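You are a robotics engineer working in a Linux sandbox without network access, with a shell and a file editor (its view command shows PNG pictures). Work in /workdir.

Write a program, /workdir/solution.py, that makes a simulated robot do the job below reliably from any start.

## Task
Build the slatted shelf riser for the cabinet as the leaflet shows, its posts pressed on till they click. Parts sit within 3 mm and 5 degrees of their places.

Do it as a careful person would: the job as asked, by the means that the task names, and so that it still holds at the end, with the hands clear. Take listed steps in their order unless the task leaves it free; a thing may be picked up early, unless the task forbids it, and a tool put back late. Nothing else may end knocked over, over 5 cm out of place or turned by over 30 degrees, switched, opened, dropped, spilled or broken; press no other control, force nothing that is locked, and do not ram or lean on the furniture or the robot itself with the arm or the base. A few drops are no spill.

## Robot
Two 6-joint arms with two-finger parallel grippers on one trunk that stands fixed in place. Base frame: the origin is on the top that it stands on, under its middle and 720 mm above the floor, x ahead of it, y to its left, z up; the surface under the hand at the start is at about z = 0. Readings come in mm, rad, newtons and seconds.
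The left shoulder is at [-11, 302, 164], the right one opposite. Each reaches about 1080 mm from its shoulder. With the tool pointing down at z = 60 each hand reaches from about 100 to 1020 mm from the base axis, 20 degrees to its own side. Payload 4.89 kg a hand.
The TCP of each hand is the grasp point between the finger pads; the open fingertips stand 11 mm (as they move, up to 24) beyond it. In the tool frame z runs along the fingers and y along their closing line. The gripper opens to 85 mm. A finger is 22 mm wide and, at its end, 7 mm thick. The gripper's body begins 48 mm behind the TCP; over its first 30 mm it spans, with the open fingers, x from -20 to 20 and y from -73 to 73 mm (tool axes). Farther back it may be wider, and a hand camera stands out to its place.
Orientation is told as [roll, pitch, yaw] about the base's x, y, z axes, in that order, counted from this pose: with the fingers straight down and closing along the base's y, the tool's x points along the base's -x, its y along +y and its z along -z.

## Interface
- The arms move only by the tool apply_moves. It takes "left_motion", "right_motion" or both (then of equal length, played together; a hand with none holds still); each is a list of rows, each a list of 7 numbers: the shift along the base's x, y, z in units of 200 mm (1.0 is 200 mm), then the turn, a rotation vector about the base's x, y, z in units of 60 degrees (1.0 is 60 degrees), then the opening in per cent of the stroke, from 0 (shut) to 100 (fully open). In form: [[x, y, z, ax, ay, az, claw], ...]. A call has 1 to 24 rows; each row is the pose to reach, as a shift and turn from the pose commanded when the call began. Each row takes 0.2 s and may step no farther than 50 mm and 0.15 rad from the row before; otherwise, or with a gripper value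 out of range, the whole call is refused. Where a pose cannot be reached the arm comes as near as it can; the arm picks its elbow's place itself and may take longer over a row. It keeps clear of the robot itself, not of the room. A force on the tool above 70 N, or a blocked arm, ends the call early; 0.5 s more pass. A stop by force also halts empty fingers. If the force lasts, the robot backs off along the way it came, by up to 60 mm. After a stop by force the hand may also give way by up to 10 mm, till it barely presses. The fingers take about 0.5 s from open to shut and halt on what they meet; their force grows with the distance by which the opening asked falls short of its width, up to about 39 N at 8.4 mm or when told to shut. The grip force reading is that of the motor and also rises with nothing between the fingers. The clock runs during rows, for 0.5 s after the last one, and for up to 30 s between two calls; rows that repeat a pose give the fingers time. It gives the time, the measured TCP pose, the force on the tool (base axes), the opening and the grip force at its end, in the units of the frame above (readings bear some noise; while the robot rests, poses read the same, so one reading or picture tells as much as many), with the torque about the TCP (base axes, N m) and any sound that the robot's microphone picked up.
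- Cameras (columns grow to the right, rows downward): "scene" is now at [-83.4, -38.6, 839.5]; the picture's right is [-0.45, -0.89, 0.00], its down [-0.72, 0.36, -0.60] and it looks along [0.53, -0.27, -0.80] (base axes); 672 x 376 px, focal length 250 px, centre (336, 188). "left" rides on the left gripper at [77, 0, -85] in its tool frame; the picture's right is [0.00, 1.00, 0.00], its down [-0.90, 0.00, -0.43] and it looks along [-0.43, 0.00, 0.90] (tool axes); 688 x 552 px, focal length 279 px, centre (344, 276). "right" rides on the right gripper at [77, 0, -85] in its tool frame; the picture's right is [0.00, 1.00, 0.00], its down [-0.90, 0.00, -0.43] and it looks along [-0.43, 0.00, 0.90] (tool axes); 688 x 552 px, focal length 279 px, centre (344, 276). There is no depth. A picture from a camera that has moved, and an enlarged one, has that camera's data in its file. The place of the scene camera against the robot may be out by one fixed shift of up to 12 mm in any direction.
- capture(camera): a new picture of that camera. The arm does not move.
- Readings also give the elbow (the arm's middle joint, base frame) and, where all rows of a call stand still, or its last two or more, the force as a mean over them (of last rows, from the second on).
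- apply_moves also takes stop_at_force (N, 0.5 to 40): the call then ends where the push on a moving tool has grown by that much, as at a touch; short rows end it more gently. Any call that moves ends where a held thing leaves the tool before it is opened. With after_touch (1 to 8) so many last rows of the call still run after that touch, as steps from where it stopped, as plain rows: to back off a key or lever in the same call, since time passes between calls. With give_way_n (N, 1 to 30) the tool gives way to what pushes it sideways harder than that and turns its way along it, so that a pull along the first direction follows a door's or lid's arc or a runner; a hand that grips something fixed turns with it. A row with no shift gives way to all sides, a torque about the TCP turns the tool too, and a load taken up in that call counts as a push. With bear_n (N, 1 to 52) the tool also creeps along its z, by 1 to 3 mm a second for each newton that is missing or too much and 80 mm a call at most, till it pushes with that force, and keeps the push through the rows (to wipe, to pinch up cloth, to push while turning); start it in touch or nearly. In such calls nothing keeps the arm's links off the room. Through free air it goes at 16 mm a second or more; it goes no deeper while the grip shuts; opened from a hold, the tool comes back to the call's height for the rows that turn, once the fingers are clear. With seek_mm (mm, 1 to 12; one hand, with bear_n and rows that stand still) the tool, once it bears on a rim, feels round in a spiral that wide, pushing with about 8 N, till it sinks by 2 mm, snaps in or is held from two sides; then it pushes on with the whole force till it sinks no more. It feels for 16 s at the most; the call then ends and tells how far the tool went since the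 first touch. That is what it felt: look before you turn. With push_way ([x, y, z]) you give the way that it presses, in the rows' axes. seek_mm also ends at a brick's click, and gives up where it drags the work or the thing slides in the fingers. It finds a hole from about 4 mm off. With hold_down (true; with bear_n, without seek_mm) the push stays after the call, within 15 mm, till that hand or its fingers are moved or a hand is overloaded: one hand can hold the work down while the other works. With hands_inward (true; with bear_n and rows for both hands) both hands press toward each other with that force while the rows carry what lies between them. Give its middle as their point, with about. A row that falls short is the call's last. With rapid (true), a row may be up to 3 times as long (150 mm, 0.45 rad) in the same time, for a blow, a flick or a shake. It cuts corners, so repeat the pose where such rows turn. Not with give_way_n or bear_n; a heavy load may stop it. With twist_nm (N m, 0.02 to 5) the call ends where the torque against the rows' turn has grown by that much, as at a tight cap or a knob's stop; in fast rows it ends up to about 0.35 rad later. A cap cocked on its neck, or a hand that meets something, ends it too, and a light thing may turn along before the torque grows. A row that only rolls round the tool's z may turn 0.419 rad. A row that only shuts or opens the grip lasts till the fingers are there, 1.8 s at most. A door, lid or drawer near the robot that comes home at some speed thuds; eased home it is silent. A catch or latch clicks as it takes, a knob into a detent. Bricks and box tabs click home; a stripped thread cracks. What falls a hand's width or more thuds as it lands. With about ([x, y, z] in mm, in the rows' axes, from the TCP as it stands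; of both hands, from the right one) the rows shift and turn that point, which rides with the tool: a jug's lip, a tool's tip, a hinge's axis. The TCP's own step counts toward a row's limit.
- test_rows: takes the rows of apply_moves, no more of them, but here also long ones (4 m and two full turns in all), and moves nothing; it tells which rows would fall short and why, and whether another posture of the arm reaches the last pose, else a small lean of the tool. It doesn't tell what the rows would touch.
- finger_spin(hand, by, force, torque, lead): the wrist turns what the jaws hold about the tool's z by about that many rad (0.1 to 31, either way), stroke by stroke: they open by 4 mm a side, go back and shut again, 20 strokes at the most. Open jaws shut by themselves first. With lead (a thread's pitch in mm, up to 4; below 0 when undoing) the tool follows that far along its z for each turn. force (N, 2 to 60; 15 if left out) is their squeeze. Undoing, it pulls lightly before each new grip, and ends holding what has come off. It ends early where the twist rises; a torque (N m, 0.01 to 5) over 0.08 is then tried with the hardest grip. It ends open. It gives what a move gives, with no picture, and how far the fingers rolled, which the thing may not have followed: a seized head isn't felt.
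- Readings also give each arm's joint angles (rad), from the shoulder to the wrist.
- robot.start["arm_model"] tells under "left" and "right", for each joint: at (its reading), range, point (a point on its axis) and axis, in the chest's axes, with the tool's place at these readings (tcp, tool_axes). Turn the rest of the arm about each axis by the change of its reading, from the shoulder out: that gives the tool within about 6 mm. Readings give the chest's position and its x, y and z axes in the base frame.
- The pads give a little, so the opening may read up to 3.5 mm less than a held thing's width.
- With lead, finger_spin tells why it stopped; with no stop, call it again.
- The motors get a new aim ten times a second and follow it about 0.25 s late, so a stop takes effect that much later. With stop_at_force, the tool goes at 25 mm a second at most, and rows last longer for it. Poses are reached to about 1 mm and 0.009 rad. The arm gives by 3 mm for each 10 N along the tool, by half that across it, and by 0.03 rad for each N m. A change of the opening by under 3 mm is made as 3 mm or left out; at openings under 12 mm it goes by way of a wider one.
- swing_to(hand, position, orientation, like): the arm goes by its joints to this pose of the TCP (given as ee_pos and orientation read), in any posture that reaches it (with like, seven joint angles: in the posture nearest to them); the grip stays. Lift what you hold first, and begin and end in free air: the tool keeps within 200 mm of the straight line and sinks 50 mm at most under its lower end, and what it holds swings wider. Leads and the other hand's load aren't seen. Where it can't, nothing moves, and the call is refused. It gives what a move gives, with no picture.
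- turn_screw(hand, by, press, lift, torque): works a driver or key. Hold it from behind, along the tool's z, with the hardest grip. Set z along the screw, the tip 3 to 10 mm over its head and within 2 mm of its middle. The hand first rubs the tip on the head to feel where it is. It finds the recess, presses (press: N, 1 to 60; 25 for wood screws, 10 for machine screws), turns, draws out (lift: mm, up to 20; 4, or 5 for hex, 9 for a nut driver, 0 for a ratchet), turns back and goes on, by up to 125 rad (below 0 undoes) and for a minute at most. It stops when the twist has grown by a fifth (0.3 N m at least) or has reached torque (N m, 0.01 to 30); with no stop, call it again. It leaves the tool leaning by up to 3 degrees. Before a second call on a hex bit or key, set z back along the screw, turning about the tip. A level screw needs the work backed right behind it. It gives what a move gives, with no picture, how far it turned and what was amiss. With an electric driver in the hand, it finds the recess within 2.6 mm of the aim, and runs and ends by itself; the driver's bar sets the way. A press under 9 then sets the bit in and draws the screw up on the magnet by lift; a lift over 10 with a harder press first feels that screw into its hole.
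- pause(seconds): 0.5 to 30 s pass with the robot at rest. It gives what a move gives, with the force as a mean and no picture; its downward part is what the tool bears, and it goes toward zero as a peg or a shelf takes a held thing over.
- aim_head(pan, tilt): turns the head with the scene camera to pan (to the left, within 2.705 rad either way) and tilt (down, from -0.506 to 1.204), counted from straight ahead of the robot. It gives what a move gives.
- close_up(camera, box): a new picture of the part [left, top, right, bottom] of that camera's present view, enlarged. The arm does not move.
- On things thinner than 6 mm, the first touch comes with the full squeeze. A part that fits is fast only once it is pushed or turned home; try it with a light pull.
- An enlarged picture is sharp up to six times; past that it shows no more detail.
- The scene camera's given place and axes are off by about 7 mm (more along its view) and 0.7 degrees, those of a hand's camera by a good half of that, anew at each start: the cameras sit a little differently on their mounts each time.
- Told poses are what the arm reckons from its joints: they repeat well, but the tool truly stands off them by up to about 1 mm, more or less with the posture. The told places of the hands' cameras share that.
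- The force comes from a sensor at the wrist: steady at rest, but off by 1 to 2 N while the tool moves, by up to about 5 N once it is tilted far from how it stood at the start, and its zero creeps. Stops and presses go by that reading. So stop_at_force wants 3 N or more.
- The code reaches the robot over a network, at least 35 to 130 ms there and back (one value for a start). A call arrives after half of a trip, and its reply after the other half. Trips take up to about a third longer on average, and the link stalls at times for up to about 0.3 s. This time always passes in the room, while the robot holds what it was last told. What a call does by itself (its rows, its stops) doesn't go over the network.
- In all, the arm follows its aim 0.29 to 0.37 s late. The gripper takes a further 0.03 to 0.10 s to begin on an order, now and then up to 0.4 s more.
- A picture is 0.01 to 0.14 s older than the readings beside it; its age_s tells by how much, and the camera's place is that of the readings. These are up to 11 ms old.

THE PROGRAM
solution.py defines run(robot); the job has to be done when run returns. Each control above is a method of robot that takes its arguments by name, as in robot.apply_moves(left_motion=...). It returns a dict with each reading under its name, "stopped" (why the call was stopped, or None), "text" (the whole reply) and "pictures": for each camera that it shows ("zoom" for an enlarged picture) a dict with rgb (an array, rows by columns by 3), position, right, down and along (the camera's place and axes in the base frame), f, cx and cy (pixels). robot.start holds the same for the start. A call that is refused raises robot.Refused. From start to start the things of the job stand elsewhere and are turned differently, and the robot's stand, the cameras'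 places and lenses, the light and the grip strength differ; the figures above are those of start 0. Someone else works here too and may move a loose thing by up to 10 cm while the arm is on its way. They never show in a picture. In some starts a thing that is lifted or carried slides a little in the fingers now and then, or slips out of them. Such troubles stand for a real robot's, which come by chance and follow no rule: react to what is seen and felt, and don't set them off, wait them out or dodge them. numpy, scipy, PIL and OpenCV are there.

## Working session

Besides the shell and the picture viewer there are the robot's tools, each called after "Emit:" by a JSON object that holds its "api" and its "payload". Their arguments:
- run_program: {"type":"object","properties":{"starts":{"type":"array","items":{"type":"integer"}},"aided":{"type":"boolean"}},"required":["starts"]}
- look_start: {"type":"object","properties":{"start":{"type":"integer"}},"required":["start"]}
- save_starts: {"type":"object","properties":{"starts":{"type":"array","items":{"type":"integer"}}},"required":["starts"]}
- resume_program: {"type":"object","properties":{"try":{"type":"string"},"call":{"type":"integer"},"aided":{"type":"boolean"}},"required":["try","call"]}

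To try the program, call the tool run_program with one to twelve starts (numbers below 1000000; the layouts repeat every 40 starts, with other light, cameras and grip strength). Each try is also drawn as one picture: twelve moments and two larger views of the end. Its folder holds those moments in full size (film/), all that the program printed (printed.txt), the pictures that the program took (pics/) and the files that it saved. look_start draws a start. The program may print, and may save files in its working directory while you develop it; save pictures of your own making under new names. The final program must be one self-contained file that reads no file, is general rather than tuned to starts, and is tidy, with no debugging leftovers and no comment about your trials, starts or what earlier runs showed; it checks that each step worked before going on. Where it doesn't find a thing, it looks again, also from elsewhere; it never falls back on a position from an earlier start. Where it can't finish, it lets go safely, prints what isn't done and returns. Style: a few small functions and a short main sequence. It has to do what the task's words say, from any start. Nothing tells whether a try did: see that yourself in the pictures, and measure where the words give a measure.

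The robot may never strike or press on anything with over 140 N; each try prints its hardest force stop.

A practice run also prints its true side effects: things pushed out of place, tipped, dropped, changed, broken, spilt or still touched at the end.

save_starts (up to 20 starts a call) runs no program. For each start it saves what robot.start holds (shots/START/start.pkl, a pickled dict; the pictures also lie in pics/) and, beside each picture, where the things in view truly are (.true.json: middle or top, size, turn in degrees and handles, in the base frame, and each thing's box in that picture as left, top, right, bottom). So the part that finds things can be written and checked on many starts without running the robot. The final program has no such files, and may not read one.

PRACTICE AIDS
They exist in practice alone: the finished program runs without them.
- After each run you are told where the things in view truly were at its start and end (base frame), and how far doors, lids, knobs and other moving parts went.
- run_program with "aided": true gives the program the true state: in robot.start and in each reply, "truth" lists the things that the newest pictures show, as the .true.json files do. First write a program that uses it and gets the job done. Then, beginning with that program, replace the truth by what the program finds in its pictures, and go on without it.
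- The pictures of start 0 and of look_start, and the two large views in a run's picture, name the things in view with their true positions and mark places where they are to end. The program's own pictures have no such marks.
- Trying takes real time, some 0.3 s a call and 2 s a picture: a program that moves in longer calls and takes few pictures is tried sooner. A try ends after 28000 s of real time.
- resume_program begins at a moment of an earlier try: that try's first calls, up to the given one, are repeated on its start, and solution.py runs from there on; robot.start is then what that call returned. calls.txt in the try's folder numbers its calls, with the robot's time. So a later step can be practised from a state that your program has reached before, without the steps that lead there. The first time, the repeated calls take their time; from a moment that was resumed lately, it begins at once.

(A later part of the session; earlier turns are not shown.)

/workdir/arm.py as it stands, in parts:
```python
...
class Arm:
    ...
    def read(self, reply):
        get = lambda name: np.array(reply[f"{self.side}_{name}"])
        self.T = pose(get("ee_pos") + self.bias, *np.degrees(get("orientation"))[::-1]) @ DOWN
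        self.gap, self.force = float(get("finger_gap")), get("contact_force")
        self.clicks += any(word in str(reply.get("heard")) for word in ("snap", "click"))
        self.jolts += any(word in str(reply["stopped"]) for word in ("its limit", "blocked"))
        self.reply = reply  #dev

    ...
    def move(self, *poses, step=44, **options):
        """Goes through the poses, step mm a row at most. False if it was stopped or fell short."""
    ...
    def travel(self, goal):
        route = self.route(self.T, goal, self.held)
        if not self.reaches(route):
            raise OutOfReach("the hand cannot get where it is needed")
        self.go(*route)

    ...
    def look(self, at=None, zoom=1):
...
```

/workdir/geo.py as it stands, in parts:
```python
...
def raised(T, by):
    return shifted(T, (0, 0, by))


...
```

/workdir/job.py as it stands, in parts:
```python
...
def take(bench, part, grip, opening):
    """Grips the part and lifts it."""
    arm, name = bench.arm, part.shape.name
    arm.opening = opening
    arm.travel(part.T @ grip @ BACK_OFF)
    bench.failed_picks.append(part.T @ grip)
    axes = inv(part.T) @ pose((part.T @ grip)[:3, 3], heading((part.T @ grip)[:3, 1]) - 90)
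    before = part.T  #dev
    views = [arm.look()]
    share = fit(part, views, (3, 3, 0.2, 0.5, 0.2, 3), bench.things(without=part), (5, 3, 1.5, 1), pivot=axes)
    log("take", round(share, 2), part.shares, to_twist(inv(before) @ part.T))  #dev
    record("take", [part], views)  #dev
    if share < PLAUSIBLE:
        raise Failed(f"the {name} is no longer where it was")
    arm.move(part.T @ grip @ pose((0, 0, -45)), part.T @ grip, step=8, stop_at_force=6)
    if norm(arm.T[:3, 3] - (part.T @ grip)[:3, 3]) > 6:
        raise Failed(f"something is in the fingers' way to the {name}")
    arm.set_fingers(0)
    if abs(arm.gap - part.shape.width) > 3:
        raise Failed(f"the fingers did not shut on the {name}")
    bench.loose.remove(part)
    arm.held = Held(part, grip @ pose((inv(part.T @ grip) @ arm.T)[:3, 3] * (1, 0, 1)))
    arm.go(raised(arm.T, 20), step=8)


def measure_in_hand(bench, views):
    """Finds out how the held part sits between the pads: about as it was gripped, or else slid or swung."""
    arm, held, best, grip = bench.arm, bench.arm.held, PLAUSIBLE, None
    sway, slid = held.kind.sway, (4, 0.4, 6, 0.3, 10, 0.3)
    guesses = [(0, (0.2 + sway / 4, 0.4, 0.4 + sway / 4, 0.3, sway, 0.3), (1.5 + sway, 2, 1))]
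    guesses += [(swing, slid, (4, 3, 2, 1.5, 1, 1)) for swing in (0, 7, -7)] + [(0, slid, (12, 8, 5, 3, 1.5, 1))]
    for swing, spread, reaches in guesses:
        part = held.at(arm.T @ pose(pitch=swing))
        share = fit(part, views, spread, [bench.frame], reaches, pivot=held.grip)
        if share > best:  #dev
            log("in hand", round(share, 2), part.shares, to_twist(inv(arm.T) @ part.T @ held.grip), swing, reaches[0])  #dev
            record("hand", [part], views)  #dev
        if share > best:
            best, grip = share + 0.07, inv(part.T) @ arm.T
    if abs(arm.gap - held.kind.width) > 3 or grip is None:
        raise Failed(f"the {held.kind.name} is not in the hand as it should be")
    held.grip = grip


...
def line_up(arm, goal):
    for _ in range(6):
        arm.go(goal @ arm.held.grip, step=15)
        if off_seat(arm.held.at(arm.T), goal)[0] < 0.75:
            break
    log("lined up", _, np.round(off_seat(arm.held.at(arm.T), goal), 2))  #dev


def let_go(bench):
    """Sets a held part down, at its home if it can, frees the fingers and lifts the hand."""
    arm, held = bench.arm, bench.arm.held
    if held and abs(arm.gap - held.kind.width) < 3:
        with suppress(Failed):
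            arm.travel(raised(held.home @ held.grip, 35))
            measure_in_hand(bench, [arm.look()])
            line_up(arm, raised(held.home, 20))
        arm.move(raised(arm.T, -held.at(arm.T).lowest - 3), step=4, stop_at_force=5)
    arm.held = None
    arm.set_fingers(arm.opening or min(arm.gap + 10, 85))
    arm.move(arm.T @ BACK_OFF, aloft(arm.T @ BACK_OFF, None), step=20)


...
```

```bash
cd /workdir; cat parts.py arm.py plan.py
```

```text
from find import *

# ---------------------------------------------------------------- the parts

HALF_LONG, HALF_SHORT, PINS = 110.5, 85.5, (-80, -40, 0, 40, 80)
CORNERS = [(a * HALF_LONG, b * HALF_SHORT) for a in (-1, 1) for b in (-1, 1)]
ENDS = (-1, 1)

FRAME = Shape([((0, b * HALF_SHORT, 9.5), (202, 18.7, 14), METAL) for b in ENDS]
              + [((a * HALF_LONG, 0, 9.5), (18.7, 152, 14), METAL) for a in ENDS] + [((0, 0, 11.5), (202, 152, 2), 0)]
              + [((x, y, z), size, BLACK) for x, y in CORNERS
                 for z, size in ((9.5, (19, 19, 14)), (25, (14.2, 14.2, 17)), (35.25, (11, 11, 3.5)))])
FRAME_PATTERN = (18, 180, [(0, b * HALF_SHORT, 180, 10, WHITE) for b in ENDS] + [(a * HALF_LONG, 0, 10, 130, WHITE) for a in ENDS]
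                 + [(x, y, 14, 14, -WHITE) for x, y in CORNERS] + [(0, b * 104, 180, 6, -WHITE) for b in ENDS])
TRAY = Shape([((0, b * 128, 6), (300, 4, 12), PIN) for b in ENDS] + [((a * 148, 0, 6), (4, 260, 12), PIN) for a in ENDS])
TRAY_PATTERN = (12, 180, [(0, b * y, 260, 6, colour) for b in ENDS for y, colour in ((124, BLUE), (136, -BLUE))]
                + [(a * x, 0, 6, 220, colour) for a in ENDS for x, colour in ((144, BLUE), (156, -BLUE))])


class Kind(Shape):
    """A sort of part.
    holds: where fingers may take it: a point, and how far their tips reach past that.
    sides: the turns of the hand about it. twins: the turns of it that make no difference.
    sway: by how many degrees it commonly swings between the pads. lean: how far the hand may lean to put it down.
    ends: its points that must meet their mates. stroke: how far it goes down from where they meet."""

    def __init__(self, name, width, boxes, holds, sides, twins, sway, lean, ends, stroke, holes=()):
        super().__init__(boxes, holes)
        self.name, self.width, self.holds, self.sides, self.twins = name, width, holds, sides, twins
        self.sway, self.lean, self.ends, self.stroke = sway, lean, np.array(ends), stroke


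QUARTERS, HALVES = [pose(yaw=a) for a in (0, 90, 180, 270)], [pose(yaw=a) for a in (0, 180)]
ROLLS = [pose(roll=a) for a in (0, 90, -90)]

POST = Kind("post", 19, [((0, 0, -1.75), (18.7, 18.7, 96.5), METAL), ((0, 0, 48.25), (18.9, 18.9, 3.5), BLACK)],
            holds=[((0, 0, 40), 23.5), ((0, 0, 25), 8), ((0, 0, 25), 3), ((0, 0, 10), 8), ((0, 0, -10), 8), ((0, 0, -32), 8)],
            sides=QUARTERS + [quarter @ pose(pitch=90) @ half for quarter in QUARTERS for half in HALVES], twins=QUARTERS,
            sway=0.5, lean=63, ends=[(0, 0, -50)], stroke=20.5)
RAIL = Kind("rail", 19, [((0, 0, 0), (152, 18.7, 18.7), METAL)]
            + [((x, 0, 13), size, PIN) for x in PINS for size in ((5.5, 2.2, 7.3), (2.2, 5.5, 7.3))]
            + [((b * HALF_SHORT, 0, z), size, BLACK) for b in ENDS
               for z, size in ((0, (18.9, 18.7, 18.7)), (-15.5, (9.5, 3.9, 12)), (-15.5, (3.9, 9.5, 12)), (-23, (5.5, 5.5, 3)))],
            holds=[((x, 0, 0), depth) for depth in (8, 2) for x in (20, -20, 60, -60)],
            sides=[roll @ half for roll in ROLLS for half in HALVES], twins=HALVES,
            sway=3, lean=96, ends=[(b * HALF_SHORT, 0, -24) for b in ENDS], stroke=15)
SLAT = Kind("slat", 22, [((0, 0, 0), (240, 22, 10), METAL)], holes=[(np.array([a * HALF_LONG, 0, 5]), 3.5) for a in ENDS],
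            holds=[((x, 0, 0), depth) for depth in (9, 3.5) for x in (15, -15, 45, -45)],
            sides=HALVES, twins=HALVES, sway=1, lean=50, ends=[(a * HALF_LONG, 0, -5) for a in ENDS], stroke=9)

SEATS = ([Thing(POST, pose((x, y, 66.5))) for x, y in CORNERS] + [Thing(RAIL, pose((a * HALF_LONG, 0, 126), 90)) for a in ENDS]
         + [Thing(SLAT, pose((0, y, 140.5))) for y in PINS])

# How a fallen post can be put down in the frame's middle for a new grip: standing, or else lying across the arm's reach.
RESTS = [pose((0, 0, 62.5), yaw) for yaw in (0, 30, 60)] + [pose((0, 0, 22), yaw, 90) for yaw in (90, -90)]


def frame_with(seats):
    return Shape(FRAME.boxes + [(apply(seat.T, middle), abs(seat.T[:3, :3]) @ size, material)
                                for seat in seats for middle, size, material in seat.shape.boxes])


def bar_pattern(height, length, colour):
    return (height, 180, [(a * length / 4, 0, length / 2 - 10, 10, WHITE) for a in ENDS] * 2
            + [(a * (length / 2 + 9), 0, 10, 14, colour) for a in ENDS] + [(0, b * 23, length, 6, -WHITE) for b in ENDS])


# What shows a part from above, and the poses that it may have under that pattern.
CAP = [(0, 0, 14, 14, DARK)] * 2 + [(a * 18, 0, 8, 14, -DARK) for a in ENDS] + [(0, b * 18, 14, 8, -DARK) for b in ENDS]
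LOOKS = ([(POST, (z, 1, CAP), [pose((0, 0, -50), a) for a in (0, 30, 60)]) for z in (104, 125)]
         + [(SLAT, bar_pattern(z, 240, -WHITE), [pose((0, 0, -5))]) for z in (24, 45, 150, 80)]
         + [(RAIL, bar_pattern(z, 152, DARK), [raised(roll, -9.5) for roll in ROLLS]) for z in (32, 55, 135)]
         + [(POST, bar_pattern(z, 100, -WHITE), [pose((0, 0, -9.5), pitch=a) for a in (90, -90)]) for z in (22, 40)])
LEVEL, LYING, ASKEW = (8, 8, 0.3, 0.03, 0.03, 5), (6, 6, 6, 2, 2, 6), (6, 6, 6, 12, 12, 12)


def recognise(kind, guesses, views, others):
    """The part that the views show near one of the guessed poses, or None."""
    best, found = 0.55, None
    for T, spread in itertools.product(guesses, (LYING, ASKEW)):
        part = Thing(kind, T)
        share, black = fit(part, views, spread, others, (8, 5, 3, 1.5, 1)), blackness(part, views, others)
        part.note = (round(share, 2), round(float(black), 1))  #dev
        if share > 0.4 and share + 0.3 * black > best and part.lowest > -6:
            best, found = share + 0.3 * black, part
    return found


def search(wanted, views, known, ground):
    """Finds parts of the wanted kinds, one for each entry at most, that are not among the known things."""
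    found, wanted = [], list(wanted)
    for kind, pattern, offsets in LOOKS:
        for T in match_pattern(views, pattern, wanted.count(kind) + 3, known + found) if kind in wanted else ():
            if kind in wanted and ground.bears(T[:3, 3]):
                part = recognise(kind, [T @ offset for offset in offsets], views, known + found)
                if part and all(thing.distances([part.place])[0] > 3 for thing in known + found):
                    found.append(part)
                    wanted.remove(kind)
    return found


def off_seat(part, target):
    """How far the part's ends are from their places: sideways, and the higher one upward."""
    offsets = apply(part.T, part.shape.ends) - apply(target, part.shape.ends)
    return norm(offsets[:, :2], axis=1).max(), offsets[:, 2].max()


def sits_on(part, target):
    return any(max(np.abs(off_seat(part, target @ twin))) < 3 for twin in part.shape.twins) and part.T[2, 2] > 0.99
from parts import *

# ---------------------------------------------------------------- moving an arm

TRAVEL_HEIGHT, WRIST_HEIGHT, LOAD_HEIGHT = 245, 350, 165  # under way: the TCP, the wrist, and what hangs lowest
WRIST_LENGTH, WRIST_OFFSET = 242, 134  # from the wrist's middle to the TCP and to the upper arm's plane
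IMAGE, FOCAL = np.array([688, 552]), 279


class Failed(Exception):
    """A step did not work."""


class OutOfReach(Failed):
    """The arm cannot get there, and has not tried."""


class Held:
    """A part in the hand: its kind, where it was taken from, and the tool's pose on it."""

    def __init__(self, part, grip):
        self.kind, self.home, self.grip = part.shape, part.T, grip

    def at(self, tool):
        return Thing(self.kind, tool @ inv(self.grip))


def steps(poses, step):
    """The way through the poses, cut into steps of so many mm and 7.4 degrees at most."""
    path = [poses[0]]
    for start, end in zip(poses, poses[1:]):
        n = int(max(norm(end[:3, 3] - start[:3, 3]) / step, norm(to_twist(end @ inv(start))[3:]) / 7.4)) + 1
        path += [between(start, end, (k + 1) / n) for k in range(n)]
    return path


def aloft(T, held):
    """The pose, raised so far that the wrist, the hand and its load pass over everything on the bench."""
    wrist, lowest = apply(T, (0, 0, -WRIST_LENGTH)), (held.at(T) if held else Thing(hand_shape(85), T)).lowest
    return raised(T, max(0, TRAVEL_HEIGHT - T[2, 3], WRIST_HEIGHT - wrist[2], LOAD_HEIGHT - lowest))


class Arm:
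    def __init__(self, robot, side):
        self.robot, self.side, self.opening, self.bias, self.held = robot, side, 85.0, np.zeros(3), None
        self.base = np.array([*robot.start["arm_model"][side]["point"][0][:2], 0])
        self.clicks = self.jolts = 0
        self.read(robot.start)

    def read(self, reply):
        get = lambda name: np.array(reply[f"{self.side}_{name}"])
        self.T = pose(get("ee_pos") + self.bias, *np.degrees(get("orientation"))[::-1]) @ DOWN
        self.gap, self.force = float(get("finger_gap")), get("contact_force")
        self.clicks += any(word in str(reply.get("heard")) for word in ("snap", "click"))
        self.jolts += any(word in str(reply["stopped"]) for word in ("its limit", "blocked"))
        self.reply = reply  #dev

    def radius(self, point):
        return norm((point - self.base)[..., :2], axis=-1)

    def posture(self, T):
        """What a pose asks of the joints: the pan, the wrist's reach and height, and its lean, tilt and spin."""
        wrist = T @ pose((0, 0, -WRIST_LENGTH)) @ DOWN
        aside = np.arcsin(WRIST_OFFSET / max(self.radius(wrist[:3, 3]), WRIST_OFFSET))
        pan = heading(wrist[:3, 3] - self.base) - np.degrees(aside)
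        local = inv(pose(self.base, pan)) @ wrist
        lean, tilt, spin = heading(local[[2, 0], 2]), heading((norm(local[1, :2]), -local[1, 2])), heading(local[1, [1, 0]])
        return np.array([pan, local[0, 3], local[2, 3], lean, tilt, spin])

    def wrist(self, pan, reach, height, lean, tilt=0, spin=0):
        return pose(self.base, pan) @ pose((reach, WRIST_OFFSET, height), 0, lean, tilt) @ pose(yaw=spin)

    def allows(self, T):
        """Whether the pose keeps the wrist off the shoulder, off its stops, and from lying straight."""
        _, reach, _, lean, tilt, spin = self.posture(T)
        return reach > 125 and -70 < lean < 120 and abs(tilt) < 70 and abs(spin) < 172

    def housings(self, T):
        """Middles of the two wrist housings, the forearm's end and the shoulder housing when the tool is at T."""
        posture = self.posture(T)
        shoulder = apply(pose(self.base, posture[0]), [(0, 165, 163)])
        return np.r_[apply(self.wrist(*posture[:4]), [(0, 0, 0), (-100, 0, 0), (-100, -127, 0)]), shoulder]

    def route(self, start, goal, held=None):
        """Up, across with all joints turning evenly, and down."""
        first, last = (self.posture(aloft(T, held)) for T in (start, goal))
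        count = 2 + int((abs(last - first) / (20, 300, 300, 30, 30, 45)).max())
        tools = [self.wrist(*posture) @ DOWN @ pose((0, 0, WRIST_LENGTH)) for posture in np.linspace(first, last, count)]
        return [aloft(T, held) for T in tools] + [goal]

    def motion(self, origin, poses):
        """The poses as rows. A turn goes on past half a circle instead of jumping to the other side."""
        rows, last = [], np.zeros(3)
        for T in poses:
            turn = to_twist(T @ inv(origin))[3:]
            last = min(turn, turn * (1 - 360 / max(norm(turn), 1e-6)), key=lambda other: norm(other - last))
            rows.append([*(T[:3, 3] - origin[:3, 3]) / 200, *last / 60, self.opening / 0.85])
        return {f"{self.side}_motion": np.round(rows, 6).tolist()}

    def reaches(self, poses):
        try:
            return "short" not in self.robot.test_rows(**self.motion(self.T, poses))["text"]
        except self.robot.Refused:
            log("REFUSED", __import__("sys").exc_info()[1])  #dev
            return False

    def move(self, *poses, step=44, **options):
        """Goes through the poses, step mm a row at most. False if it was stopped or fell short."""
        path = steps([self.T, *poses], step)
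        path += [path[-1]] * (1 + (step > 20))
        for k in range(0, len(path) - 1, 24):
            rows = path[k + 1:k + 25]
            reply = self.robot.apply_moves(**self.motion(path[k], rows), **options)
            self.read(reply)
            if reply["stopped"] or norm(self.T[:3, 3] - rows[-1][:3, 3]) > 20:
                log_move(self, poses, options)  #dev
                return False
        log_move(self, poses, options)  #dev
        return True

    def go(self, *poses, **options):
        if not self.move(*poses, **options):
            lost = self.held and self.gap < self.held.kind.width - 3
            raise Failed(f"the {self.held.kind.name} slipped out" if lost else "the hand did not get where it was sent")

    def travel(self, goal):
        route = self.route(self.T, goal, self.held)
        if not self.reaches(route):
            raise OutOfReach("the hand cannot get where it is needed")
        self.go(*route)

    def set_fingers(self, opening):
        self.opening = opening
        self.move(self.T)

    def look(self, at=None, zoom=1):
        if at is None:
            picture = self.robot.capture(camera=self.side)["pictures"][self.side]
        else:
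            local = apply(inv(self.T @ MOUNT @ View.mount_error), at)
            size = (IMAGE / zoom).astype(int)
            corner = np.clip(IMAGE / 2 + FOCAL * local[:2] / local[2] - size / 2, 0, IMAGE - size).astype(int)
            picture = self.robot.close_up(camera=self.side, box=[*corner.tolist(), *(corner + size).tolist()])["pictures"]["zoom"]
        view = View(picture, self.gap)
        self.bias += 0.3 * (view.tool[:3, 3] - self.T[:3, 3])
        self.T = view.tool
        return view
from arm import *

# ---------------------------------------------------------------- planning grips

BACK_OFF = pose((0, 0, -55))


def clearance(arm, T, gap, things):
    """The least distance from the hand and the arm's housings to the bench and the things, with the tool at T."""
    hand, housings = Thing(hand_shape(round(gap)), T), arm.housings(T)
    points = apply(T, hand.shape.points)
    room = min(points[:, 2].min() + 4, housings[:, 2].min() - 55)
    for thing in things:
        room = min(room, thing.distances(housings).min() - 55)
        if thing.distances([apply(T, (0, 0, -80))])[0] < 150:
            room = min(room, thing.distances(points).min(), hand.distances(apply(thing.T, thing.shape.points)).min())
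    return room


def grips(kind):
    """Each way to hold a part: how awkward it is, the tool's pose on the part, and the opening to come with."""
    for (rank, (point, depth)), side, tilt, play in itertools.product(
            enumerate(kind.holds), kind.sides, (0, 15, -15, 30, -30, 45, -45), (15, 7)):
        back = tip_reach(kind.width) - (depth - 11 * abs(np.sin(np.radians(tilt)))) / np.cos(np.radians(tilt))
        grip = pose(point) @ side @ DOWN @ pose(pitch=tilt) @ pose((0, 0, -back))
        yield rank // 2 + abs(tilt) / 10 + (play < 15), grip, kind.width + play


def rank_transfers(arm, part, places, failed_picks):
    """Each grip, opening and pose of the part in one of the places that the wrist allows, the handiest first."""
    kind, options = part.shape, []
    for (cost, grip, opening), place, twin in itertools.product(grips(kind), places, kind.twins):
        pick, put = part.T @ grip, place @ twin @ grip
        if pick[2, 2] < -0.6 and -put[2, 2] > np.cos(np.radians(kind.lean)) and arm.allows(pick) and arm.allows(put):
            out_of_view = abs(apply(inv(grip), kind.ends)[:, 0].max() - 95)
            cost += 0.5 * pick[0, 0] + 0.7 * put[0, 0] + 4 * pick[2, 2] - 6 * place[2, 2] + 0.015 * out_of_view
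            cost += sum(max(0, 6 - norm(pick[:3, 3] - T[:3, 3]) / 5) for T in failed_picks)
            options.append((cost, grip, opening, place @ twin))
    return [option[1:] for option in sorted(options, key=lambda option: option[0])]


def plan_transfer(arm, part, places, things, failed_picks):
    """The handiest grip, opening and final pose of the part that are free and in reach all the way."""
    options, width = rank_transfers(arm, part, places, failed_picks), part.shape.width
    for margin, (grip, opening, target) in itertools.product((3, 0.5, -2), options):
        pick, put = part.T @ grip, target @ grip
        ends = ((pick, opening, [part]), (put, width + 8, []), (pick @ BACK_OFF, opening, []), (put @ BACK_OFF, opening, []))
        if all(clearance(arm, T, gap, things + more) >= margin for T, gap, more in ends):
            carry = arm.route(pick, raised(put, -5), Held(part, grip))
            path = arm.route(arm.T, pick @ BACK_OFF) + [pick] + carry + [put @ BACK_OFF, aloft(put @ BACK_OFF, None)]
            if arm.reaches(path):
                log("plan", part.shape.name, margin, len(path), "grip", brief(grip @ DOWN).round(), opening, "pick", brief(pick @ DOWN).round(), "put", brief(put @ DOWN).round(), arm.posture(put).round(), "z", target[2, 3].round())  #dev
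                return grip, opening, target
            log("  r no way", brief(grip @ DOWN).round(), arm.posture(pick).round(), arm.posture(put).round())  #dev
    log("NO PLAN", part.shape.name, brief(part.T))  #dev
    return None


# ---------------------------------------------------------------- planning room for the work

LEAFLET_WIDTH = 420


def leaflet_beyond(frame, ground):
    """The leaflet's stand, as a slab that leans back from the first thing beyond the frame."""
    ahead = frame.place + np.outer(np.arange(100, 340), (1, 0, 0))
    front = ahead[np.argmax(np.r_[ground.margin(ahead[:-1]) < 0, True])]
    across = front + np.outer(np.arange(-400, 401), (0, 1, 0))
    free = np.clip(ground.margin(across + (25, 0, 0)), -5, 25)
    middle = across[ndimage.uniform_filter1d(free, LEAFLET_WIDTH, mode="constant", cval=25).argmin()]
    return Thing(Shape([((40, 0, 141), (80, LEAFLET_WIDTH + 30, 282), PIN)]), pose((*middle[:2], 0), pitch=20))


def next_slide(arm, frame, ground):
    """The next pose on the frame's way to where the arm has room to build on it; None once it is there."""
    turns, xs, ys = np.arange(-110, 111, 5.0), np.arange(-60, 161, 4.0), np.arange(-80, 81, 4.0)
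    shifts = np.dstack([*np.meshgrid(xs, ys, indexing="ij"), np.zeros((len(xs), len(ys)))])
    outline = np.array([(x, y, 0) for x in np.linspace(-120, 120, 7) for y in np.linspace(-95, 95, 5) if abs(x) == 120 or abs(y) == 95])
    least = lambda measure, points: np.array([measure(apply(frame.T @ pose(yaw=turn), points)[:, None, None] + shifts).min(0) for turn in turns])
    margin, radius = least(ground.margin, outline), least(arm.radius, [(x, y, 0) for x, y in CORNERS + [(0, b * 100) for b in ENDS]])
    here = tuple(np.argmin(abs(axis)) for axis in (turns, xs, ys))
    regions = ndimage.label(margin >= min(margin[here], -6))[0]
    effort = 0.04 * norm(shifts, axis=2) + 0.3 * abs(turns)[:, None, None]
    merit = np.where(regions == regions[here], np.minimum(radius, 235) + 1.5 * np.minimum(margin, 10) - effort, -np.inf)
    goal = np.unravel_index(merit.argmax(), merit.shape)
    log("slide: radius", radius[here].round(), "margin", margin[here].round(), "->", radius[goal].round(), margin[goal].round(), turns[goal[0]], shifts[goal[1:]])  #dev
    if merit[goal] < merit[here] + 8:
        return None
    if abs(turns[goal[0]]) > 30:
        turn = here[0] + 5 * int(np.sign(turns[goal[0]]))
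        merit = np.minimum(margin[turn], 10) - 0.03 * norm(shifts, axis=2)
        goal = (turn, *np.unravel_index(merit.argmax(), merit.shape))
    return shifted(frame.T @ pose(yaw=turns[goal[0]]), shifts[goal[1:]])


def plan_slide(arm, frame, goal, things):
    """The tool's poses when it leads the frame to the goal by the corner that has farthest to go."""
    tops = [(x, y, 106 if frame.distances([apply(frame.T, (x, y, 100))])[0] < 0 else 43) for x, y in CORNERS]
    way = lambda grip: [between(frame.T, goal, share) @ grip for share in np.linspace(0, 1, 5)]
    ways = [way(pose(top) @ turn @ DOWN) for top in tops for turn in QUARTERS]
    ways.sort(key=lambda w: 10 * w[2][0, 0] - norm(w[-1][:3, 3] - w[0][:3, 3]) - 0.1 * arm.radius(w[-1][:3, 3]))
    for poses in ways:
        free = all(arm.allows(T) and clearance(arm, T, 32, things) > 3 for T in poses)
        if free and arm.reaches(arm.route(arm.T, poses[0]) + poses):
            return poses
    raise Failed("there is no free corner to slide the frame by")
```

```bash
cd /workdir; mkdir -p old/v21; cp geo.py vis.py find.py parts.py arm.py plan.py job.py old/v21/
python3 - <<'E'
import re
def sub(f,a,b):
    s=open(f).read(); assert s.count(a)==1,(f,a,s.count(a)); open(f,'w').write(s.replace(a,b))
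sub('arm.py','''    def radius(self, point):''','''    def holds(self, kind):
        return abs(self.gap - kind.width) < 3

    def radius(self, point):''')
sub('arm.py','''            lost = self.held and self.gap < self.held.kind.width - 3
''','''            lost = self.held and not self.holds(self.held.kind)
''')
sub('job.py','''    if abs(arm.gap - part.shape.width) > 3:
''','''    if not arm.holds(part.shape):
''')
sub('job.py','''    if abs(arm.gap - held.kind.width) > 3 or grip is None:
''','''    if not arm.holds(held.kind) or grip is None:
''')
sub('job.py','''    if held and abs(arm.gap - held.kind.width) < 3:
        with suppress(Failed):
            arm.travel(raised(held.home @ held.grip, 35))
            measure_in_hand(bench, [arm.look()])
            line_up(arm, raised(held.home, 20))
        arm.move(''','''    if held and arm.holds(held.kind):
        with suppress(Failed):
            arm.travel(raised(held.home @ held.grip, 35))
            measure_in_hand(bench, [arm.look()])
            line_up(arm, raised(held.home, 20))
    if held and arm.holds(held.kind):
        arm.move(''')
E
cat build.py; python3 build.py --final geo.py vis.py find.py parts.py arm.py plan.py job.py; python3 -m py_compile solution.py; wc solution.py; grep -n "dev\|log(\|record(\|imwrite\|open(" solution.py; python3 -m pyflakes solution.py 2>&1 | head; awk 'length>130' solution.py | wc -l; sed -n 1,30p solution.py
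```

```text
import sys,re
final='--final' in sys.argv
files=[a for a in sys.argv[1:] if not a.startswith('--')]
out=[]
for f in files:
    s=open(f).read()
    s=re.sub(r'^from (geo|vis|find|parts|arm|plan|job|dev|dbg) import \*\n','',s,flags=re.M)
    if final: s=''.join(l for l in s.splitlines(True) if not l.rstrip().endswith('#dev'))
    out.append(s.strip('\n'))
open('solution.py','w').write('\n\n\n'.join(out)+'\n')
 1102  6986 53715 solution.py
280:        r, g, b = np.log(view.rgb + 8).transpose(2, 0, 1)
python3.13: No module named pyflakes
3
import functools
import itertools
from contextlib import suppress

import cv2
import numpy as np
from scipy import ndimage
from scipy.spatial.transform import Rotation

# ---------------------------------------------------------------- poses (mm, degrees)


def pose(xyz=(0, 0, 0), yaw=0.0, pitch=0.0, roll=0.0):
    T = np.eye(4)
    T[:3, :3] = Rotation.from_euler("ZYX", [yaw, pitch, roll], degrees=True).as_matrix()
    T[:3, 3] = xyz
    return T


def from_twist(t):
    T = np.eye(4)
    T[:3, :3] = Rotation.from_rotvec(t[3:], degrees=True).as_matrix()
    T[:3, 3] = t[:3]
    return T


def to_twist(T):
    return np.r_[T[:3, 3], Rotation.from_matrix(T[:3, :3]).as_rotvec(degrees=True)]
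```

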